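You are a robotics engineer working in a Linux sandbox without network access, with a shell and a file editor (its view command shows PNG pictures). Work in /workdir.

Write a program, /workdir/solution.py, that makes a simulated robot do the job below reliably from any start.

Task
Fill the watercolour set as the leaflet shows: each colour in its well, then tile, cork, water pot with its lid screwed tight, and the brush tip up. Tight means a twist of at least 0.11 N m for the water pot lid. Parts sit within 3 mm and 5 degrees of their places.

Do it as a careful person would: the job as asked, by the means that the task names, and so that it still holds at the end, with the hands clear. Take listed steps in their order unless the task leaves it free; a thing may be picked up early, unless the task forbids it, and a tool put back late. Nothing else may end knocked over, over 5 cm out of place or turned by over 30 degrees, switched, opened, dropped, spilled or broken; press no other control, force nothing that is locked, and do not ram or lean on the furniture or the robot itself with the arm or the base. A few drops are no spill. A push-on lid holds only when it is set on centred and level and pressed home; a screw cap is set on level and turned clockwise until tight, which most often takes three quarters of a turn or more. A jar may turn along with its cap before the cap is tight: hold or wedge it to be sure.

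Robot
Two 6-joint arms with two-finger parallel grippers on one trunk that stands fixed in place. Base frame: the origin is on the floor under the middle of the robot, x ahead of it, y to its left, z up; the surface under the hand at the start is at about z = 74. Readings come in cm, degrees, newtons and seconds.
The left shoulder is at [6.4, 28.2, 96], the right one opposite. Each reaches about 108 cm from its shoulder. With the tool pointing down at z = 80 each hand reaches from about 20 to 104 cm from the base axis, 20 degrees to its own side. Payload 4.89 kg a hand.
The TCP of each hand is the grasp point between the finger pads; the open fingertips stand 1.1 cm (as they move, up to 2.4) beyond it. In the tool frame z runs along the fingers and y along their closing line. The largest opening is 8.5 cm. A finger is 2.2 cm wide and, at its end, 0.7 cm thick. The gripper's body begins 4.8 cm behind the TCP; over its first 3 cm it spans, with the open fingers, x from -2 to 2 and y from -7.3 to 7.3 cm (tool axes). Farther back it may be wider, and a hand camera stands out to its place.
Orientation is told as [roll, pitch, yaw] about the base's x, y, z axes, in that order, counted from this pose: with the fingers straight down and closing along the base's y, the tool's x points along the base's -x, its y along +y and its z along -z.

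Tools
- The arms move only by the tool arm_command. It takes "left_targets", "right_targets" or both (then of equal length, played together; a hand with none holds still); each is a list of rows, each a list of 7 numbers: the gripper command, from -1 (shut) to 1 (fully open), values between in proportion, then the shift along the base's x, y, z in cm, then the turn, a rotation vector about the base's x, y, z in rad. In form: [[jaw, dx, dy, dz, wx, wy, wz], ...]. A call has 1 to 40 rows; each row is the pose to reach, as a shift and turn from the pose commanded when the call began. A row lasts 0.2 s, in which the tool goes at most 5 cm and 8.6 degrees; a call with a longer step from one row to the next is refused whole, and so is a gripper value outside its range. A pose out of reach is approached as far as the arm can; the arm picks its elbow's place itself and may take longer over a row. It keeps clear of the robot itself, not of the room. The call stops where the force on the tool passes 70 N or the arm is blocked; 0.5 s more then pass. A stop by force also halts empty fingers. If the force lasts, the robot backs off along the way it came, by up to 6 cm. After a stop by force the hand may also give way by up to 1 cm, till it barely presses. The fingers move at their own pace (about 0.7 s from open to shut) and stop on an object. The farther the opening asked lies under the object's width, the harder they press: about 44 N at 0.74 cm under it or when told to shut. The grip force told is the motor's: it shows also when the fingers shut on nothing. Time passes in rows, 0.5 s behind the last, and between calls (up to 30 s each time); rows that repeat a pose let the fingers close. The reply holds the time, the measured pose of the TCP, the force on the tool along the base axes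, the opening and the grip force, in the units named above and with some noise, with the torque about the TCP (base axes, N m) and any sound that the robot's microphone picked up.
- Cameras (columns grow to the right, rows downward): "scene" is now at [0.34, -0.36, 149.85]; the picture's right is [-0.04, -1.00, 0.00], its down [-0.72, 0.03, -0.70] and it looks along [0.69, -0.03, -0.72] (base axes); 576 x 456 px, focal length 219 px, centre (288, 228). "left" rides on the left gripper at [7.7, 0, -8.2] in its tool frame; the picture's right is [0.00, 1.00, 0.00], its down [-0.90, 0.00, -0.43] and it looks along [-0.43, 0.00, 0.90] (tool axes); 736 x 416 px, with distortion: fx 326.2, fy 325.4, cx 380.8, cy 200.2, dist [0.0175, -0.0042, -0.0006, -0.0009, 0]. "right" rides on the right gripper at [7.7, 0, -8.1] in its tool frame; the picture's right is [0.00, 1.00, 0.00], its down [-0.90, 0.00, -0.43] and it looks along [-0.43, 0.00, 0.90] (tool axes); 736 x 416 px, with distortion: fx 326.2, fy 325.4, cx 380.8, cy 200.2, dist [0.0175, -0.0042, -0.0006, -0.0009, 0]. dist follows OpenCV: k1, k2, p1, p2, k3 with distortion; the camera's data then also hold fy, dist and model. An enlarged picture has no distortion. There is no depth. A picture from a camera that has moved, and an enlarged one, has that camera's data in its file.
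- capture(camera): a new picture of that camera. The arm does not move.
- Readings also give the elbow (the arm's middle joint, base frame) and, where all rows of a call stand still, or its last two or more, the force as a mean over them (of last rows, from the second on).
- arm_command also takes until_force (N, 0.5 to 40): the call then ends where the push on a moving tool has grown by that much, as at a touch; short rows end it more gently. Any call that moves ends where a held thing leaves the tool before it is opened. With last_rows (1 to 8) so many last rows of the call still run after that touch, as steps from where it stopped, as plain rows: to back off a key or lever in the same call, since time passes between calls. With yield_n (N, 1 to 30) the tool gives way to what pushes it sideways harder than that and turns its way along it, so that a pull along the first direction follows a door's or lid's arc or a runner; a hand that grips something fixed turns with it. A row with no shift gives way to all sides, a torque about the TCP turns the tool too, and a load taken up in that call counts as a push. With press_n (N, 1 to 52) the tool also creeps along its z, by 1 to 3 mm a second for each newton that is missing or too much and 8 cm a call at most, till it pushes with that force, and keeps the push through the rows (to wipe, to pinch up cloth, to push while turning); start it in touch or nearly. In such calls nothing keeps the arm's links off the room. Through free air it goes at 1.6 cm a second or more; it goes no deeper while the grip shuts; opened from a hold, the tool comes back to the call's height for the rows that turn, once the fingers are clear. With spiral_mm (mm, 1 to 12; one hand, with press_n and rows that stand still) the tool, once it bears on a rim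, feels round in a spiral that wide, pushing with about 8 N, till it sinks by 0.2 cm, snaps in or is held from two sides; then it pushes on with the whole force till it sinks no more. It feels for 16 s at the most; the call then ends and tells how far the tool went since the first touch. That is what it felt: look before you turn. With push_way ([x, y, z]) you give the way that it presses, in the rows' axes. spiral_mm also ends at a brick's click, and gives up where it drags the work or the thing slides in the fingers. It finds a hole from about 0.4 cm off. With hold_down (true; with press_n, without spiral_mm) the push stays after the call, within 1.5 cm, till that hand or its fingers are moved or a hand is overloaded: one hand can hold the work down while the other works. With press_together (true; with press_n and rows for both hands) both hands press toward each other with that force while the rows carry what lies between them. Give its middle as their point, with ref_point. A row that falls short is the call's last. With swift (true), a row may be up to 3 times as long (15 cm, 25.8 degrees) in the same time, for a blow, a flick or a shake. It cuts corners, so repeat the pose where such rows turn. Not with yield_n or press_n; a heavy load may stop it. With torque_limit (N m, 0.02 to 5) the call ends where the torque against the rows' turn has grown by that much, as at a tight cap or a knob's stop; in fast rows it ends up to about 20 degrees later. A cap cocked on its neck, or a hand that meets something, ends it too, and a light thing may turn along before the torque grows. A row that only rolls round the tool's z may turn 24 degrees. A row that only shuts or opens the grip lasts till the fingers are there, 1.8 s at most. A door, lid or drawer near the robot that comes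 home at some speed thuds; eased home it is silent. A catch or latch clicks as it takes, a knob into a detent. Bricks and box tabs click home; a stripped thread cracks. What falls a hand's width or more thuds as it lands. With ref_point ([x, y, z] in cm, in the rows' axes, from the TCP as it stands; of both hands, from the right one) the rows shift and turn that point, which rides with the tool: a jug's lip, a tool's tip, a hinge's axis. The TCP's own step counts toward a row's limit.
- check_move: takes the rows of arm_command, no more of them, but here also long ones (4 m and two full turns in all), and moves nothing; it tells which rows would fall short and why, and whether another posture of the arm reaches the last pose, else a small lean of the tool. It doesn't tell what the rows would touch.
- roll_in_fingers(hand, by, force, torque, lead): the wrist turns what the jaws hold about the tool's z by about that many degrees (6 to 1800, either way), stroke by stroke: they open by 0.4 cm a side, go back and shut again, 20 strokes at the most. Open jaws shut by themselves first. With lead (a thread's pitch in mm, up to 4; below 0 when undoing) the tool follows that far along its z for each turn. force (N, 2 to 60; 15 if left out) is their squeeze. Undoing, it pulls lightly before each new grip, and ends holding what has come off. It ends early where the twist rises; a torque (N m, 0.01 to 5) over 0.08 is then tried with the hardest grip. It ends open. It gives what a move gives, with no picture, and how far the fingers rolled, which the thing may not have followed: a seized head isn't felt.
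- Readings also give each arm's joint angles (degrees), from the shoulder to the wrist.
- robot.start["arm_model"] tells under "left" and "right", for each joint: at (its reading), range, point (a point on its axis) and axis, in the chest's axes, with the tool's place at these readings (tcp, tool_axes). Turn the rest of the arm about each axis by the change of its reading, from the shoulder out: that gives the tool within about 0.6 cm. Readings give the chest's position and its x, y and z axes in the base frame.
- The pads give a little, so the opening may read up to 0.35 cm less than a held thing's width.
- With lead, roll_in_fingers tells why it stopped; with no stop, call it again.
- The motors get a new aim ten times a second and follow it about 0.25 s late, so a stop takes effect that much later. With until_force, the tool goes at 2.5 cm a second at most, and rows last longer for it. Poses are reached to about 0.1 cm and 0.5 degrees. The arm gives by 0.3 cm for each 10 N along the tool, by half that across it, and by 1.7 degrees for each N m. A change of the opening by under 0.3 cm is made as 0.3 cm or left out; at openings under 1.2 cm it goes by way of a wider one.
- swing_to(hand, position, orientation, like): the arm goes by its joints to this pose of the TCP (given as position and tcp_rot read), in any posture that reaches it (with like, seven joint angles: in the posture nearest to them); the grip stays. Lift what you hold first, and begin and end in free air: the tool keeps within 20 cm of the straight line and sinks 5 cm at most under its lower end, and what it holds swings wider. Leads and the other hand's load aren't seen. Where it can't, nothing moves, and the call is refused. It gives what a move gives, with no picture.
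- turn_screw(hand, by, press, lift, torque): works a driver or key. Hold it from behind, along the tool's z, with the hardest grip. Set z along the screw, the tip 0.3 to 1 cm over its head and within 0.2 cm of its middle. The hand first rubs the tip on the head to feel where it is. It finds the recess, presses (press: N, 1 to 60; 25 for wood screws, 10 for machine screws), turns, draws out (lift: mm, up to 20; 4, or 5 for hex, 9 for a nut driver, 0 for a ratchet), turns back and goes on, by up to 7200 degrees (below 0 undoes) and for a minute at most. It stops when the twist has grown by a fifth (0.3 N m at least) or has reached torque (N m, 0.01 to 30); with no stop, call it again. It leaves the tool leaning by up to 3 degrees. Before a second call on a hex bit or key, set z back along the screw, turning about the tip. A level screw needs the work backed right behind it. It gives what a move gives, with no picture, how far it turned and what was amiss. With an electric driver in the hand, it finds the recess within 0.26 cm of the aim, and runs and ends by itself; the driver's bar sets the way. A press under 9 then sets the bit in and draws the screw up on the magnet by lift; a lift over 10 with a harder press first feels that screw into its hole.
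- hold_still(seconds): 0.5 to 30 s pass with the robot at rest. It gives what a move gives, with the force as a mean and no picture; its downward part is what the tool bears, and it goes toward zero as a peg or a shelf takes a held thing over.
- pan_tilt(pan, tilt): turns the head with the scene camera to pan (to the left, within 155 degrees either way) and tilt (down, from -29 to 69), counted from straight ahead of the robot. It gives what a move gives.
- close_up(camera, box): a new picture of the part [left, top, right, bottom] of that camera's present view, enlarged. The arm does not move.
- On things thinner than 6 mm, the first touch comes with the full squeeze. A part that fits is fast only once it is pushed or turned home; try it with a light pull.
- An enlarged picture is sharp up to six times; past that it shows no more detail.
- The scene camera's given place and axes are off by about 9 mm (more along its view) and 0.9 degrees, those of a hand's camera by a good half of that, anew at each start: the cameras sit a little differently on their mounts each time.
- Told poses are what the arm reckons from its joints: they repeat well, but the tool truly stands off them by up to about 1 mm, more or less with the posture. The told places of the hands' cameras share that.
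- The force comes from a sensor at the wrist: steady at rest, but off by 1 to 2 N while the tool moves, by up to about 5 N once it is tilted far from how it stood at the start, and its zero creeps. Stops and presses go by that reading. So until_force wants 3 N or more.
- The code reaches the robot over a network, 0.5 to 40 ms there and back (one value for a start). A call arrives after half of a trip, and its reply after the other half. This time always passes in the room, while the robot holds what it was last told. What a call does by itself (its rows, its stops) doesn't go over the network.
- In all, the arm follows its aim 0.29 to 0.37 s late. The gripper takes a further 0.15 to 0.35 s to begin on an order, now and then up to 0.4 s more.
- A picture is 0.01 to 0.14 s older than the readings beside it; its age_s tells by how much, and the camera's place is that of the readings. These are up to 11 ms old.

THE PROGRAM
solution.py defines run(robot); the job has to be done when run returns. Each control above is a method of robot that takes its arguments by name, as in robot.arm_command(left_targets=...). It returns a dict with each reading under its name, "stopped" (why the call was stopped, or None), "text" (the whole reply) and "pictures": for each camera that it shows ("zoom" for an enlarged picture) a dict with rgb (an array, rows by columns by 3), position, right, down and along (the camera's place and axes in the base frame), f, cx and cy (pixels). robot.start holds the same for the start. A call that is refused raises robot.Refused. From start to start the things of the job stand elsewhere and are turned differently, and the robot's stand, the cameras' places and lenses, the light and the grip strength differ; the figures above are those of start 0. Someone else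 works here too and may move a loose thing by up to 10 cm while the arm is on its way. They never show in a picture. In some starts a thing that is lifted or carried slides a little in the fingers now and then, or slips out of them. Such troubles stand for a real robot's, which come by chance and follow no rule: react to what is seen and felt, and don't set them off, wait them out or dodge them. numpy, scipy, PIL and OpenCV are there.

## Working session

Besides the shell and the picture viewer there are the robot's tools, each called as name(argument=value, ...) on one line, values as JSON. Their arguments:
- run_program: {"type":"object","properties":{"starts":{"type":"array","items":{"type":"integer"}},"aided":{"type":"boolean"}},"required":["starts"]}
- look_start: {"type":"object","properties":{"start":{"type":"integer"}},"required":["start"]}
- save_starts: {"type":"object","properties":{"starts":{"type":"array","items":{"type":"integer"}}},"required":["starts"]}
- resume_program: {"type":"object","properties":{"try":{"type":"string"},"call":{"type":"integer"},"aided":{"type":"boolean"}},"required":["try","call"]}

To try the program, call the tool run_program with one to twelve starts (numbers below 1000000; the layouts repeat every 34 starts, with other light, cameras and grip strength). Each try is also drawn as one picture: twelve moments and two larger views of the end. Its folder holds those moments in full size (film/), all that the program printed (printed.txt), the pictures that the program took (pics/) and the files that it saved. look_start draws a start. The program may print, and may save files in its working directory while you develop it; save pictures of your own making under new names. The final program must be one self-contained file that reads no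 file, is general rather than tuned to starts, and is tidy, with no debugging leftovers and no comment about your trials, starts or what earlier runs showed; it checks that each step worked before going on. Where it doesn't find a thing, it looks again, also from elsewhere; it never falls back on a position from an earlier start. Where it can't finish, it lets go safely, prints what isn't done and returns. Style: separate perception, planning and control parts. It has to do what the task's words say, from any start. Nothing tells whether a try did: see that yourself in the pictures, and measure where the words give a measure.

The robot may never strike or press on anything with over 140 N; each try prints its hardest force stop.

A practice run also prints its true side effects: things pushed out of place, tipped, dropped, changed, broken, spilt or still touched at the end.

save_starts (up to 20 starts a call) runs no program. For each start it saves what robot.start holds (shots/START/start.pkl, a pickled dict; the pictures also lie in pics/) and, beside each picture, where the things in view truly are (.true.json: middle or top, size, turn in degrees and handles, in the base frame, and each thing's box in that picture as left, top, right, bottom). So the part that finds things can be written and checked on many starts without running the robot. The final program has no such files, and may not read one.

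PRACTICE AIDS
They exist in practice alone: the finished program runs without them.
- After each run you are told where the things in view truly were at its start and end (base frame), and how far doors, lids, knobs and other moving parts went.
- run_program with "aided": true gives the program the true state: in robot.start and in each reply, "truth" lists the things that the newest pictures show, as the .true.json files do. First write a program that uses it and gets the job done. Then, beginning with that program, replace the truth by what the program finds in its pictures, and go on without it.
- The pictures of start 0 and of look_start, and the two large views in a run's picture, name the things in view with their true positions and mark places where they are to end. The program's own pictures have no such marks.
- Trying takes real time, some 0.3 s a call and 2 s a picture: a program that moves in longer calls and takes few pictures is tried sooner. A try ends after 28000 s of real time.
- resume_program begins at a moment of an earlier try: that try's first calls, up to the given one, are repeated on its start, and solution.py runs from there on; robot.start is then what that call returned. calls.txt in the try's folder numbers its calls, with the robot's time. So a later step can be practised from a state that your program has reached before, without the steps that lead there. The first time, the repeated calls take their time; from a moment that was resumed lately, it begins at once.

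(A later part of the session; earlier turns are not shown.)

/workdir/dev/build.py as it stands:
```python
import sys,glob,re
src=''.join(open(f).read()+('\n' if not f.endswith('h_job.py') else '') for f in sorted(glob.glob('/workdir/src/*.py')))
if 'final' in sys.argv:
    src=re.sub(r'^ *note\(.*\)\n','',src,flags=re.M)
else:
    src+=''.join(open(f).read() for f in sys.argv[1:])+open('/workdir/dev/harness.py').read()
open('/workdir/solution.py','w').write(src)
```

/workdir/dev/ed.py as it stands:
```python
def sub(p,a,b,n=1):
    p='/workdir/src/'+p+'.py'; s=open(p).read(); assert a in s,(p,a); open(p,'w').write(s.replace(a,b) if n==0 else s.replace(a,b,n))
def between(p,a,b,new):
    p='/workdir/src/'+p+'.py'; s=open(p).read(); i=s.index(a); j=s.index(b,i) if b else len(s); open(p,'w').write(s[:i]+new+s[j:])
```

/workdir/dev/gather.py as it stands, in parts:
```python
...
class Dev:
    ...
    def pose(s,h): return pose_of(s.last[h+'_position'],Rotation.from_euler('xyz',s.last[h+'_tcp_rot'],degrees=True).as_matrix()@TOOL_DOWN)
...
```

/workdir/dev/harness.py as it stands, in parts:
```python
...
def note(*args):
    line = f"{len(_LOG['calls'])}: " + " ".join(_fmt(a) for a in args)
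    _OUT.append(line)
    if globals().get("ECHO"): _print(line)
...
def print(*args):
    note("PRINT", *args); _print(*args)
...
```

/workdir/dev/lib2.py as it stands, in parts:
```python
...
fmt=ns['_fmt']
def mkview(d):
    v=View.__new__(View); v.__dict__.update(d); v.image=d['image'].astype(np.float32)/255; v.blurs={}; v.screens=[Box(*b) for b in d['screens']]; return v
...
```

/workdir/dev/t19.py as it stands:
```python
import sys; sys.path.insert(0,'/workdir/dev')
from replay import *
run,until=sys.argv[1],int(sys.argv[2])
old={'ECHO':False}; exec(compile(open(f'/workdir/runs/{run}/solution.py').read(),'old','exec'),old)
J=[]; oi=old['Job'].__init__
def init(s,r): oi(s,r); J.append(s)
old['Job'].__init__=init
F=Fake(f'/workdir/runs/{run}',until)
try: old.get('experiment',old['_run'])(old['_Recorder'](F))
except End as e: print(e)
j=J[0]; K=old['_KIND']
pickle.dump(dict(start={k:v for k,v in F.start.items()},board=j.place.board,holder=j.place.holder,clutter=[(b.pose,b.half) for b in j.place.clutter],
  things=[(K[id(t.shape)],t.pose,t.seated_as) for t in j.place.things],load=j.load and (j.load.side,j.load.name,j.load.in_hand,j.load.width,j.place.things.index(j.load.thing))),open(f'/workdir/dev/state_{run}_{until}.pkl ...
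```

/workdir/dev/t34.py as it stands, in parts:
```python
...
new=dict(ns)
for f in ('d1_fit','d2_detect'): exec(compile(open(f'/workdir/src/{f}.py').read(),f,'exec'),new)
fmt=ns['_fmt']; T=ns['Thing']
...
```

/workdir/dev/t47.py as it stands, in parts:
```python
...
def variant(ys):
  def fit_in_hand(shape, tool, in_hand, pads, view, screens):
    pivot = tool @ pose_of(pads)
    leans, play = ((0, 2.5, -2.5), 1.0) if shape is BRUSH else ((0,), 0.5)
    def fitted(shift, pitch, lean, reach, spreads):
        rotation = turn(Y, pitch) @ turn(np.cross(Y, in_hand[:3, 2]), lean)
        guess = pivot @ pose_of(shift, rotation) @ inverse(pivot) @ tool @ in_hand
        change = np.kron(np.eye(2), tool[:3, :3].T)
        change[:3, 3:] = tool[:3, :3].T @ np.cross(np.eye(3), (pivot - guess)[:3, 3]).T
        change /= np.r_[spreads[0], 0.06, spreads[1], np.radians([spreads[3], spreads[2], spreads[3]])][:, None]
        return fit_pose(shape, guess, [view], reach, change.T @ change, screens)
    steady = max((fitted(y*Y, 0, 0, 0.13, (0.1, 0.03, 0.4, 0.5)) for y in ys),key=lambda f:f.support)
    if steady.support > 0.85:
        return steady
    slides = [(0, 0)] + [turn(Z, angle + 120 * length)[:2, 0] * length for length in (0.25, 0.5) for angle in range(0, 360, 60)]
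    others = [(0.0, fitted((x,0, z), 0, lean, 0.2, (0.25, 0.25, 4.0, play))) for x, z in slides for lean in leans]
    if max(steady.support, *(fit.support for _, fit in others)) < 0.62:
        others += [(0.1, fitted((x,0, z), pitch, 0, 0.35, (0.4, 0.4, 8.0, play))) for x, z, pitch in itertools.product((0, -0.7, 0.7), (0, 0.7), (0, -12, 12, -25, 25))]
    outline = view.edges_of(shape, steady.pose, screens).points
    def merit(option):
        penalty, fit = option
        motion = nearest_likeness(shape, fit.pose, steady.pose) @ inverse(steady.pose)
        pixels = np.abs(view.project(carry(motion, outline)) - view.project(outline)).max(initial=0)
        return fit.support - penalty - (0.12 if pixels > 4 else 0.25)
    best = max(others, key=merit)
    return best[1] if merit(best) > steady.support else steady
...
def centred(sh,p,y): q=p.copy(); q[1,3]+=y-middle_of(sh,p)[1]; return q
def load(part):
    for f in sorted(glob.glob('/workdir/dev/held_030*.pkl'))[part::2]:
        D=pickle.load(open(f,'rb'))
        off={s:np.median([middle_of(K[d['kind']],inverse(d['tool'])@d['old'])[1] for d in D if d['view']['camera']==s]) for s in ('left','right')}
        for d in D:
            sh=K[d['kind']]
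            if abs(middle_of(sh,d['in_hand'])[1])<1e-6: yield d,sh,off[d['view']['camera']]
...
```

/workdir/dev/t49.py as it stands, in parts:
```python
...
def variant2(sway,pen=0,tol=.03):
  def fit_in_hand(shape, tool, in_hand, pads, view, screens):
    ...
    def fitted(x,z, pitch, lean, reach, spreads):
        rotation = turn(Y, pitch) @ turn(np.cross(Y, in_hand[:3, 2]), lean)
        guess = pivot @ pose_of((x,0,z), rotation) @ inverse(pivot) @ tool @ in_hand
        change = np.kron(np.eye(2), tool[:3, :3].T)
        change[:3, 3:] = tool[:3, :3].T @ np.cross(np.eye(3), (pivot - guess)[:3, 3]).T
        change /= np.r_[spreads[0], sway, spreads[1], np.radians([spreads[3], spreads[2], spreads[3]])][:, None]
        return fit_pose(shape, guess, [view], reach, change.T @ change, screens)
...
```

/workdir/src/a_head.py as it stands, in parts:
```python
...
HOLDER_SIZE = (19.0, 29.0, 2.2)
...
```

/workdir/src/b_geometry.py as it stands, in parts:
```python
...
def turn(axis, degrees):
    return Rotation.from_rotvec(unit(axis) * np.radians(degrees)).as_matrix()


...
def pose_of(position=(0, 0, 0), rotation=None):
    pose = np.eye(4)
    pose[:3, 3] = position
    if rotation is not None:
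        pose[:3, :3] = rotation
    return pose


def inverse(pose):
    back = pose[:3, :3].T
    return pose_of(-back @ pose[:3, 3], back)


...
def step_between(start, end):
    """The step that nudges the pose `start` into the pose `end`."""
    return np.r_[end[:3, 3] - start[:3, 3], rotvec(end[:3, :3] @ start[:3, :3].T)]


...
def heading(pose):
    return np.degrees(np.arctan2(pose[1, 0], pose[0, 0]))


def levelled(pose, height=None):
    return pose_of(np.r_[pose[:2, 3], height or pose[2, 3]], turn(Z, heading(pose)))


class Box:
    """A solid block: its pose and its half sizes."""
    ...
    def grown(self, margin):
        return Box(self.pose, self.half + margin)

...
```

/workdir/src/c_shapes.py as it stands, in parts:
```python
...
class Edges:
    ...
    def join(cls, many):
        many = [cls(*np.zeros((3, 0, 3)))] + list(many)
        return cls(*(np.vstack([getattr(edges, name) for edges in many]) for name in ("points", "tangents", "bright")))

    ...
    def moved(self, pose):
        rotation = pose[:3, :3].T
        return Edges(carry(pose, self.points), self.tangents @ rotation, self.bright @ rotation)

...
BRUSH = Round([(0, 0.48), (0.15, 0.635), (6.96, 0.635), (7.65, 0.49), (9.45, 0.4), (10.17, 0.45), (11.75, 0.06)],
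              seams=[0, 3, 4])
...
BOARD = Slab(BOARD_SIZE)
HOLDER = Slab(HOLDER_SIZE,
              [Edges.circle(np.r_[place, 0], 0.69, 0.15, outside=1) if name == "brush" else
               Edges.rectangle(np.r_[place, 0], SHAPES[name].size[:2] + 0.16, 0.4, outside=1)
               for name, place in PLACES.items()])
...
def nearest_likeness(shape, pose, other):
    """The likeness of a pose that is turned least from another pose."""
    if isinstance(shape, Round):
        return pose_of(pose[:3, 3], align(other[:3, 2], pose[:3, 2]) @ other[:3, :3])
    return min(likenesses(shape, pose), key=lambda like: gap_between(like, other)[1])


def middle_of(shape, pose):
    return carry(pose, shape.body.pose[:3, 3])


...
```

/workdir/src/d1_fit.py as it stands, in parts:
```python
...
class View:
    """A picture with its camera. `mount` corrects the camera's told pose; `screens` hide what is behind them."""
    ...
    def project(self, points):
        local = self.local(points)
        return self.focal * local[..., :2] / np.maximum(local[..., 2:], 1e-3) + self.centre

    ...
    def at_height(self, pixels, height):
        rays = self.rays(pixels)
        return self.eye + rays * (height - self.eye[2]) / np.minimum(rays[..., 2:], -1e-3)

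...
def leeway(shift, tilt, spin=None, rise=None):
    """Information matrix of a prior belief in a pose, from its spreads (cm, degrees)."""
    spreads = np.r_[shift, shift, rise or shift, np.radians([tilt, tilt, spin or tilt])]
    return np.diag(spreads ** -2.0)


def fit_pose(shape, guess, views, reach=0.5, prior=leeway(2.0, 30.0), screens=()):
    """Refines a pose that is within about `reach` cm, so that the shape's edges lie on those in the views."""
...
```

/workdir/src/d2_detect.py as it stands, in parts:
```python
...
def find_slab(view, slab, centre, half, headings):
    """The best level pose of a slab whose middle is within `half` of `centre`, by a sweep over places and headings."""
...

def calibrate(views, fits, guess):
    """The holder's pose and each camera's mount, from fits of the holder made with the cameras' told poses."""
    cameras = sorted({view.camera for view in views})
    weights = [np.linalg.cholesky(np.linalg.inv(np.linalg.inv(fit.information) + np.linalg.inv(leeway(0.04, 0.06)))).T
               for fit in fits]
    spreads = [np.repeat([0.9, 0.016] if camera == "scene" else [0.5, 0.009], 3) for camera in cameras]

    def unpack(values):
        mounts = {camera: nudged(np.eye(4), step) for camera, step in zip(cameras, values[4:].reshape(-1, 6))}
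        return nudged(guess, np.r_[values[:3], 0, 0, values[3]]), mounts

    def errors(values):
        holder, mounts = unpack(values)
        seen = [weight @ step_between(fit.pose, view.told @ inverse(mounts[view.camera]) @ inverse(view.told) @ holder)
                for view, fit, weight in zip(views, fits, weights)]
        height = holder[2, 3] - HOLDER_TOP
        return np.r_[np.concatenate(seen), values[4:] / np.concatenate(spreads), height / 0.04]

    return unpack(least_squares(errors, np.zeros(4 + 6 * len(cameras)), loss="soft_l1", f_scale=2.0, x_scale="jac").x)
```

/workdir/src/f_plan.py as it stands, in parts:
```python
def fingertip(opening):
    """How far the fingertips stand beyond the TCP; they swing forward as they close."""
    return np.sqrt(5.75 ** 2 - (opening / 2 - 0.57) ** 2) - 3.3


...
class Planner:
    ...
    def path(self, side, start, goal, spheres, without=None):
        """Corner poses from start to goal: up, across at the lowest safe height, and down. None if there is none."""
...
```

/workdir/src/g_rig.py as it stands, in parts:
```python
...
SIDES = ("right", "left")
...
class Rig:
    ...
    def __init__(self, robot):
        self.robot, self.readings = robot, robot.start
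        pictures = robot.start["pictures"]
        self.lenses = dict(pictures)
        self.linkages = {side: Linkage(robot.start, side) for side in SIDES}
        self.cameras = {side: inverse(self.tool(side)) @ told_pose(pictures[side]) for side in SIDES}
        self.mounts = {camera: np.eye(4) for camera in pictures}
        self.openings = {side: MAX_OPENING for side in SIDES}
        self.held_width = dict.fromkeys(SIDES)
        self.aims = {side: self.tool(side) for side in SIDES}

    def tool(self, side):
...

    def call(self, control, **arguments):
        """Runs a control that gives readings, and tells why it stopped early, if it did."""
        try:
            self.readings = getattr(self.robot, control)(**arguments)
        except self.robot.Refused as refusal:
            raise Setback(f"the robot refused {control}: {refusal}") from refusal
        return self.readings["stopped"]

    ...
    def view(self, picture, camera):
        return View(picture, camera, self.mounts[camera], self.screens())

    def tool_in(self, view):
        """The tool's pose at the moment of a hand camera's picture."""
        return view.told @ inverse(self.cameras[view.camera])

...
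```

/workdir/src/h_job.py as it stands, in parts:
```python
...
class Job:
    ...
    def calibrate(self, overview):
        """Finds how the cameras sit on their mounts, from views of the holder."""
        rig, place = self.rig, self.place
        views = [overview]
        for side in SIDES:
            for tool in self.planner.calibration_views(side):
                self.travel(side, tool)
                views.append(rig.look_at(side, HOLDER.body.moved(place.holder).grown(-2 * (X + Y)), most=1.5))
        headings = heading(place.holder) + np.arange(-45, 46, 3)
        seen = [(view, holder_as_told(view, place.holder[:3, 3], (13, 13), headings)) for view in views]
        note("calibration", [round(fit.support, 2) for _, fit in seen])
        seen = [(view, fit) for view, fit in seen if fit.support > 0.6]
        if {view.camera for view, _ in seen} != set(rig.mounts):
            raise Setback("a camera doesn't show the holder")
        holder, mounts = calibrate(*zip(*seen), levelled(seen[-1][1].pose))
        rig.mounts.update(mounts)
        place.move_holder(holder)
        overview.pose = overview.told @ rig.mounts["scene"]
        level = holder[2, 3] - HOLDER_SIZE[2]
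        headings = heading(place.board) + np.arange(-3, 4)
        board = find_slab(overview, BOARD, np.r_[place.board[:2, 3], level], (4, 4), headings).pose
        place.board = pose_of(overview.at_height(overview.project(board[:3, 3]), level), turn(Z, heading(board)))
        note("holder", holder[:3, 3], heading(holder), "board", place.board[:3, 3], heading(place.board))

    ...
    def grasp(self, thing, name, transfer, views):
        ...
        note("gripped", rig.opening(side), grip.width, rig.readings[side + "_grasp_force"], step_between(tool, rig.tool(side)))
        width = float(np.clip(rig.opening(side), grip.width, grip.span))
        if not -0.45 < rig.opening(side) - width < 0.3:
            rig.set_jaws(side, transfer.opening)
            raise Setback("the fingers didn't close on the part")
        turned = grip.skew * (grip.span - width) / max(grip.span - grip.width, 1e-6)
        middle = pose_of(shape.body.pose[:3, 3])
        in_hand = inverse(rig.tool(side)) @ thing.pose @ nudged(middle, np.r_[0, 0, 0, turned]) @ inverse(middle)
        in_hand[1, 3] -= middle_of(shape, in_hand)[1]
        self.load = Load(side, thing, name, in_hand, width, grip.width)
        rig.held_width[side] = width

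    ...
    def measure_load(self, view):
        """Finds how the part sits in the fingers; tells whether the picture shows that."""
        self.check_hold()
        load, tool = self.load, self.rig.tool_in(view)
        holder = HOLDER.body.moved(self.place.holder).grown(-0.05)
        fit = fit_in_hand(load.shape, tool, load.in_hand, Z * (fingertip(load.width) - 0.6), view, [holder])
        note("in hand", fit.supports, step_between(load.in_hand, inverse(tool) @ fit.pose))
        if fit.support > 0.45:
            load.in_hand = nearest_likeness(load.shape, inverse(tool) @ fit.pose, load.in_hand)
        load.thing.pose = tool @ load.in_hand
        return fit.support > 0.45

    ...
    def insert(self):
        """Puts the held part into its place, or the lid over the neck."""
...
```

```bash
cd /workdir && cat dev/lib2.py | head -40; cat > dev/t52.py <<'EOF'
from lib2 import *
import time
def mk(d):
    v=View.__new__(View); v.__dict__.update(d); v.image=d['image'].astype(np.float32)/255; v.screens=[]; v.blurs={}; return v
for f in sorted(glob.glob('/tmp/board_*.pkl')):
    g=pickle.load(open(f,'rb')); v=mk(g['view']); level=g['centre'][2]
    t=time.time()
    rough=pose_of(v.at_height(v.project(g['fit'][:3,3]),level),turn(Z,heading(g['fit'])))
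    prior=leeway(1.0,0.1,spin=2.0,rise=0.05)
    fits=[fit_pose(BOARD,rough@pose_of(x*X,turn(Z,a)),[v],0.5,prior) for x in (0,-0.6,0.6) for a in (0,-1,1)]
    b=max(fits,key=lambda f:f.support); o=fits[0]
    print(f[11:-4],round(g['support'],2),'| one',o.pose[:2,3].round(2),round(heading(o.pose),2),round(o.support,2),'| best',b.pose[:3,3].round(2),round(heading(b.pose),2),round(b.support,2),round(time.time()-t,1))
EOF
cd dev && python3 t52.py
```

```text
import sys; sys.path.insert(0,'/workdir/dev')
from replay import *
ns={'ECHO':False}; source(ns)
globals().update({k:v for k,v in ns.items() if k not in('print','run','__name__')})
fmt=ns['_fmt']
def mkview(d):
    v=View.__new__(View); v.__dict__.update(d); v.image=d['image'].astype(np.float32)/255; v.blurs={}; v.screens=[Box(*b) for b in d['screens']]; return v
def draw(v,shape,pose,screens=(),k=3,half=(110,110)):
    im=cv2.resize((255*np.clip(v.image*1.3,0,1)).astype(np.uint8),None,fx=k,fy=k,interpolation=cv2.INTER_CUBIC)
    pts=v.project(v.edges_of(shape,pose,screens).points)
    for p in pts: cv2.circle(im,(int((p[0]+.5)*k),int((p[1]+.5)*k)),1,(0,255,0),-1)
    c=(pts.max(0)+pts.min(0))/2 if len(pts) else v.size/2
    return cv2.getRectSubPix(im,(2*half[0]*k,2*half[1]*k),(float(c[0]*k),float(c[1]*k)))
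def state(run,until):
    "planner, load from dev/t19.py's dump"
    S=pickle.load(open(f'/workdir/dev/state_{run}_{until}.pkl','rb'))
    K=dict(pan=PAN,tile=TILE,cork=CORK,pot=POT,lid=LID,brush=BRUSH)
    class R: start=S['start']
    rig=Rig(R); p=Workplace(S['board'],S['holder']); p.clutter=[Box(*b) for b in S['clutter']]
    for k,pose,s in S['things']:
        t=Thing(K[k],pose,1); t.seated_as=s; p.things.append(t)
    l=S['load']; l=l and Load(l[0],p.things[l[4]],l[1],l[2],l[3],l[3])
    return Planner(rig.linkages,rig.cameras,p),l
019_start108 0.86 | one [ 73.11 -17.03] -0.1 0.85 | best [ 73.11 -17.03  74.95] -0.1 0.85 0.2
019_start113 0.87 | one [ 63.1  -11.97] 0.08 0.87 | best [ 63.1  -11.97  74.9 ] 0.08 0.87 0.2
019_start116 0.87 | one [ 73.09 -17.02] -0.03 0.87 | best [ 73.09 -17.01  74.86] -0.03 0.87 0.2
019_start117 0.56 | one [ 63.13 -12.  ] 0.03 0.88 | best [ 63.13 -12.    74.83] 0.03 0.88 0.2
019_start118 0.84 | one [ 63.07 -11.97] 0.06 0.84 | best [ 63.07 -11.97  74.86] 0.06 0.84 0.2
019_start119 0.62 | one [ 63.02 -12.04] 0.0 0.89 | best [ 63.02 -12.04  74.87] -0.0 0.89 0.4
020_start120 0.9 | one [ 73.15 -17.  ] -0.1 0.9 | best [ 73.15 -17.    74.88] -0.1 0.9 0.3
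020_start121 0.86 | one [ 78.17 -12.02] 0.01 0.86 | best [ 78.17 -12.02  74.85] 0.01 0.86 0.2
020_start123 0.87 | one [ 73.09 -22.04] -0.12 0.87 | best [ 73.09 -22.04  74.94] -0.12 0.87 0.3
020_start124 0.82 | one [ 73.03 -17.01] -0.0 0.82 | best [ 73.03 -17.01  74.86] -0.0 0.82 0.2
020_start125 0.58 | one [ 72.98 -11.93] 0.44 0.53 | best [ 73.22 -11.98  74.85] 0.05 0.92 0.1
020_start126 0.91 | one [ 78.07 -17.05] -0.03 0.9 | best [ 78.07 -17.05  74.89] -0.03 0.91 0.1
020_start128 0.87 | one [83.13 -6.85] 0.15 0.87 | best [83.13 -6.85 74.87] 0.15 0.87 0.2
021_start129 0.88 | one [ 73.14 -11.96] 0.02 0.88 | best [ 73.14 -11.96  74.9 ] 0.02 0.88 0.1
021_start130 0.92 | one [ 83.15 -12.05] 0.0 0.92 | best [ 83.15 -12.05  74.86] 0.0 0.92 0.1
021_start131 0.88 | one [ 63.11 -12.03] -0.09 0.88 | best [ 63.11 -12.03  74.87] -0.09 0.88 0.1
021_start132 0.84 | one [83.11 -6.97] 0.03 0.84 | best [83.11 -6.97 74.88] 0.03 0.85 0.1
021_start133 0.92 | one [ 78.07 -11.96] -0.03 0.92 | best [ 78.07 -11.96  74.9 ] -0.03 0.92 0.1
021_start134 0.92 | one [ 83.07 -11.95] 0.08 0.92 | best [ 83.07 -11.95  74.88] 0.08 0.92 0.1
021_start135 0.88 | one [ 73.09 -16.97] -0.01 0.88 | best [ 73.09 -16.97  74.91] -0.01 0.88 0.2
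022_start122 0.92 | one [ 83.11 -12.09] -0.02 0.92 | best [ 83.11 -12.09  74.96] -0.02 0.92 0.3
022_start136 0.92 | one [83.06 -6.97] 0.06 0.92 | best [83.06 -6.97 74.86] 0.06 0.92 0.3
022_start137 0.87 | one [ 83.04 -11.95] 0.07 0.87 | best [ 83.04 -11.95  74.85] 0.07 0.87 0.2
022_start138 0.87 | one [ 78.03 -17.02] 0.02 0.86 | best [ 78.03 -17.02  74.84] 0.02 0.86 0.1
022_start139 0.89 | one [ 78.11 -17.06] 0.01 0.89 | best [ 78.11 -17.06  74.88] 0.01 0.89 0.1
022_start140 0.86 | one [ 83.08 -12.05] 0.13 0.86 | best [ 83.08 -12.05  74.85] 0.13 0.86 0.1
022_start144 0.91 | one [ 77.98 -17.11] -0.08 0.91 | best [ 77.98 -17.11  74.91] -0.07 0.91 0.1
022_start145 0.87 | one [ 73.14 -11.96] 0.08 0.87 | best [ 73.14 -11.96  74.89] 0.08 0.87 0.2
030_start3002 0.89 | one [ 83.1  -16.98] -0.02 0.89 | best [ 83.1  -16.98  74.91] -0.02 0.89 0.2
030_start3009 0.61 | one [ 63.15 -12.03] 0.11 0.89 | best [ 63.15 -12.03  74.87] 0.11 0.89 0.2
030_start3011 0.87 | one [ 78.1  -12.02] 0.01 0.87 | best [ 78.1  -12.02  74.86] 0.01 0.87 0.2
030_start3012 0.92 | one [ 83.11 -11.98] -0.02 0.92 | best [ 83.11 -11.98  74.88] -0.01 0.92 0.2
030_start3013 0.88 | one [ 73.08 -22.04] -0.07 0.88 | best [ 73.08 -22.04  74.89] -0.07 0.88 0.2
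030_start3014 0.83 | one [ 73.12 -17.01] -0.0 0.83 | best [ 73.12 -17.01  74.9 ] -0.0 0.83 0.2
030_start3015 0.9 | one [ 73.13 -12.02] 0.09 0.9 | best [ 73.13 -12.02  74.87] 0.09 0.9 0.2
030_start3016 0.93 | one [ 78.11 -16.97] 0.03 0.93 | best [ 78.11 -16.97  74.83] 0.03 0.93 0.2
030_start3017 0.87 | one [ 83.07 -22.01] 0.04 0.87 | best [ 83.07 -22.01  74.83] 0.04 0.87 0.2
030_start3018 0.87 | one [83.06 -7.04] -0.03 0.87 | best [83.06 -7.04 74.86] -0.03 0.87 0.2
030_start3019 0.85 | one [ 73.1  -11.98] 0.17 0.85 | best [ 73.1  -11.98  74.9 ] 0.18 0.85 0.2
030_start3020 0.9 | one [ 83.1  -11.91] 0.07 0.9 | best [ 83.1  -11.91  74.91] 0.07 0.9 0.1
```

```bash
cd /workdir && cat > /tmp/e1.py <<'EOF'
import sys; sys.path.insert(0,'/workdir/dev')
from ed import *
sub('d2_detect','''def calibrate(views, fits, guess):''','''def measure_board(view, rough, level):
    """The pose of the board, whose top is at a known level: the best of several fits near a rough pose."""
    found = find_slab(view, BOARD, np.r_[rough[:2, 3], level], (4, 4), heading(rough) + np.arange(-3, 4)).pose
    found = pose_of(view.at_height(view.project(found[:3, 3]), level), turn(Z, heading(found)))
    prior = leeway(1.0, 0.1, spin=2.0, rise=0.05)
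    fits = [fit_pose(BOARD, found @ pose_of(x * X, turn(Z, angle)), [view], 0.5, prior)
            for x, angle in itertools.product((0, -0.6, 0.6), (0, -1, 1))]
    return levelled(max(fits, key=lambda fit: fit.support).pose, level)


def calibrate(views, fits, guess):''')
between('h_job','        level = holder[2, 3] - HOLDER_SIZE[2]\n','        note("holder", holder[:3, 3]','''        place.board = measure_board(overview, place.board, holder[2, 3] - HOLDER_SIZE[2])
''')
sub('d1_fit','''def fit_in_hand(shape, tool, in_hand, pads, view, screens):
    """The pose of a held part. It is taken to sit as before, unless it has plainly slid or pitched between the pads.

    The thin brush may also come to lean toward one pad.
    """''','''def fit_in_hand(shape, tool, in_hand, pads, sway, view, screens):
    """The pose of a held part. It is taken to sit as before, unless it has plainly slid or pitched between the pads.

    Along the closing line its place is known to about `sway` cm. The thin brush may also come to lean toward one pad.
    """''')
sub('d1_fit','np.r_[spreads[0], 0.06, spreads[1],','np.r_[spreads[0], sway, spreads[1],')
sub('g_rig','''        self.held_width = dict.fromkeys(SIDES)
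''','''        self.held_width = dict.fromkeys(SIDES)
        self.held_offsets = {side: [] for side in SIDES}
''')
sub('g_rig','''    def call(self, control, **arguments):''','''    def grip_centre(self, side):
        """Where along the closing line a hand's camera sees the middle of held parts, and how sure that is (cm)."""
        seen = self.held_offsets[side]
        return np.median(seen or [0.0]), max(0.06 / (1 + len(seen)), 0.01)

    def call(self, control, **arguments):''')
sub('h_job','in_hand[1, 3] -= middle_of(shape, in_hand)[1]','in_hand[1, 3] += rig.grip_centre(side)[0] - middle_of(shape, in_hand)[1]')
between('h_job','        load, tool = self.load, self.rig.tool_in(view)\n','        load.thing.pose = tool @ load.in_hand\n','''        rig, load, tool = self.rig, self.load, self.rig.tool_in(view)
        pads, holder = Z * (fingertip(load.width) - 0.6), HOLDER.body.moved(self.place.holder).grown(-0.05)
        fit = fit_in_hand(load.shape, tool, load.in_hand, pads, rig.grip_centre(load.side)[1], view, [holder])
        note("in hand", fit.supports, step_between(load.in_hand, inverse(tool) @ fit.pose), rig.grip_centre(load.side))
        if fit.support > 0.45:
            load.in_hand = nearest_likeness(load.shape, inverse(tool) @ fit.pose, load.in_hand)
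        if fit.support > 0.7:
            rig.held_offsets[load.side].append(middle_of(load.shape, load.in_hand)[1])
''')
EOF
python3 /tmp/e1.py && cat > dev/t53.py <<'EOF'
from t47 import *
for part in (0,1):
  for d,sh,off in load(part):
    if sh is not BRUSH: continue
    v=mkview(d['view']); sc=[Box(*b) for b in d['screens']]; back=inverse(d['tool']); out=[]
    for y,s in ((0,.06),(off,.01),(off,.03),(off,.06)):
        r=fit_in_hand(sh,d['tool'],centred(sh,d['in_hand'],y),d['pads'],s,v,sc)
        out.append(f"{r.support:.2f} {fmt(step_between(d['in_hand'],nearest_likeness(sh,back@r.pose,d['in_hand'])))}")
    print(d['run'][-4:],d['call'],round(off*10,1),' | '.join(out))
EOF
cd dev && python3 t53.py
```

```text
3002 364 0.7 0.84 [-0.4 0.3 -0.2mm 0.2 -0.2 0.2d] | 0.84 [-0.4 0.5 -0.2mm 0.1 -0.2 0.1d] | 0.84 [-0.4 0.4 -0.2mm 0.1 -0.2 0.2d] | 0.85 [-0.4 0.4 -0.2mm 0.1 -0.2 0.2d]
3011 325 -0.8 0.83 [-2.0 -0.8 2.1mm -0.1 -0.2 -0.1d] | 0.72 [-0.1 -0.9 0.2mm 0.1 0.1 0.1d] | 0.72 [-0.1 -0.9 0.2mm 0.1 0.1 0.1d] | 0.72 [-0.1 -0.9 0.2mm 0.0 0.1 0.1d]
3013 320 0.5 0.70 [-0.6 0.1 0.1mm 0.2 0.1 0.2d] | 0.79 [-0.6 0.6 0.0mm -0.0 0.1 -0.0d] | 0.79 [-0.6 0.6 0.0mm -0.0 0.1 -0.0d] | 0.80 [-0.6 0.6 -0.0mm -0.0 0.1 -0.1d]
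3015 344 -0.4 0.81 [-0.9 -0.5 -0.3mm 0.0 -0.4 0.0d] | 0.81 [-0.9 -0.5 -0.3mm 0.0 -0.4 0.0d] | 0.78 [-0.9 -0.5 -0.3mm 0.0 -0.3 0.0d] | 0.79 [-0.9 -0.5 -0.3mm 0.0 -0.4 0.0d]
3017 355 -0.4 0.72 [0.5 -0.2 0.1mm -0.1 0.0 -0.1d] | 0.72 [0.5 -0.4 0.1mm -0.0 0.0 -0.0d] | 0.71 [0.5 -0.3 0.1mm -0.0 0.0 -0.1d] | 0.72 [0.5 -0.3 0.1mm -0.1 0.0 -0.1d]
3019 331 -0.6 0.79 [-0.3 -0.6 0.1mm 0.0 -0.0 0.0d] | 0.78 [-0.3 -0.7 0.1mm 0.0 -0.0 0.0d] | 0.78 [-0.3 -0.7 0.1mm 0.0 -0.0 0.0d] | 0.78 [-0.3 -0.7 0.1mm 0.0 -0.0 0.0d]
3009 322 -0.5 0.96 [-3.2 0.2 1.0mm -0.5 -0.6 -0.8d] | 0.88 [-1.9 -0.0 -0.2mm -0.4 -0.2 -0.6d] | 0.87 [-1.9 -0.1 -0.2mm -0.4 -0.2 -0.6d] | 0.87 [-1.7 -0.3 -0.1mm -0.3 -0.0 -0.5d]
3012 393 -0.7 0.82 [-0.6 -0.8 0.1mm 0.1 -0.0 0.1d] | 0.82 [-0.6 -0.8 0.1mm 0.1 -0.0 0.2d] | 0.82 [-0.6 -0.8 0.1mm 0.1 -0.0 0.2d] | 0.82 [-0.6 -0.8 0.1mm 0.1 -0.0 0.2d]
3014 317 -0.5 0.77 [-1.9 -0.5 -0.4mm -0.0 -0.3 -0.0d] | 0.78 [-1.9 -0.5 -0.3mm -0.0 -0.3 -0.1d] | 0.77 [-1.9 -0.6 -0.4mm -0.0 -0.3 -0.0d] | 0.78 [-1.9 -0.6 -0.4mm -0.0 -0.3 -0.0d]
3016 400 0.1 0.86 [-0.8 0.1 -0.3mm 0.0 -0.1 0.1d] | 0.85 [-0.8 0.0 -0.3mm 0.1 -0.1 0.1d] | 0.86 [-0.8 0.1 -0.3mm 0.0 -0.1 0.1d] | 0.86 [-0.8 0.1 -0.3mm 0.0 -0.1 0.1d]
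3018 341 -0.9 0.87 [-0.9 -0.7 1.9mm -0.1 -0.9 -0.2d] | 0.84 [-0.9 -0.8 1.9mm -0.1 -0.9 -0.2d] | 0.84 [-0.9 -0.7 1.9mm -0.1 -0.9 -0.2d] | 0.85 [-2.5 -0.5 -1.1mm -0.2 -3.1 -0.3d]
3020 357 0.5 0.82 [0.6 0.5 0.1mm -0.0 -0.2 -0.0d] | 0.83 [0.6 0.5 0.1mm -0.0 -0.2 -0.0d] | 0.81 [0.6 0.5 0.1mm -0.0 -0.2 -0.0d] | 0.81 [0.6 0.5 0.1mm -0.0 -0.2 -0.0d]
```

```bash
cd /workdir && python3 dev/build.py && awk 'length>120' src/*.py | grep -v "note("
```

```text
(no output)
```

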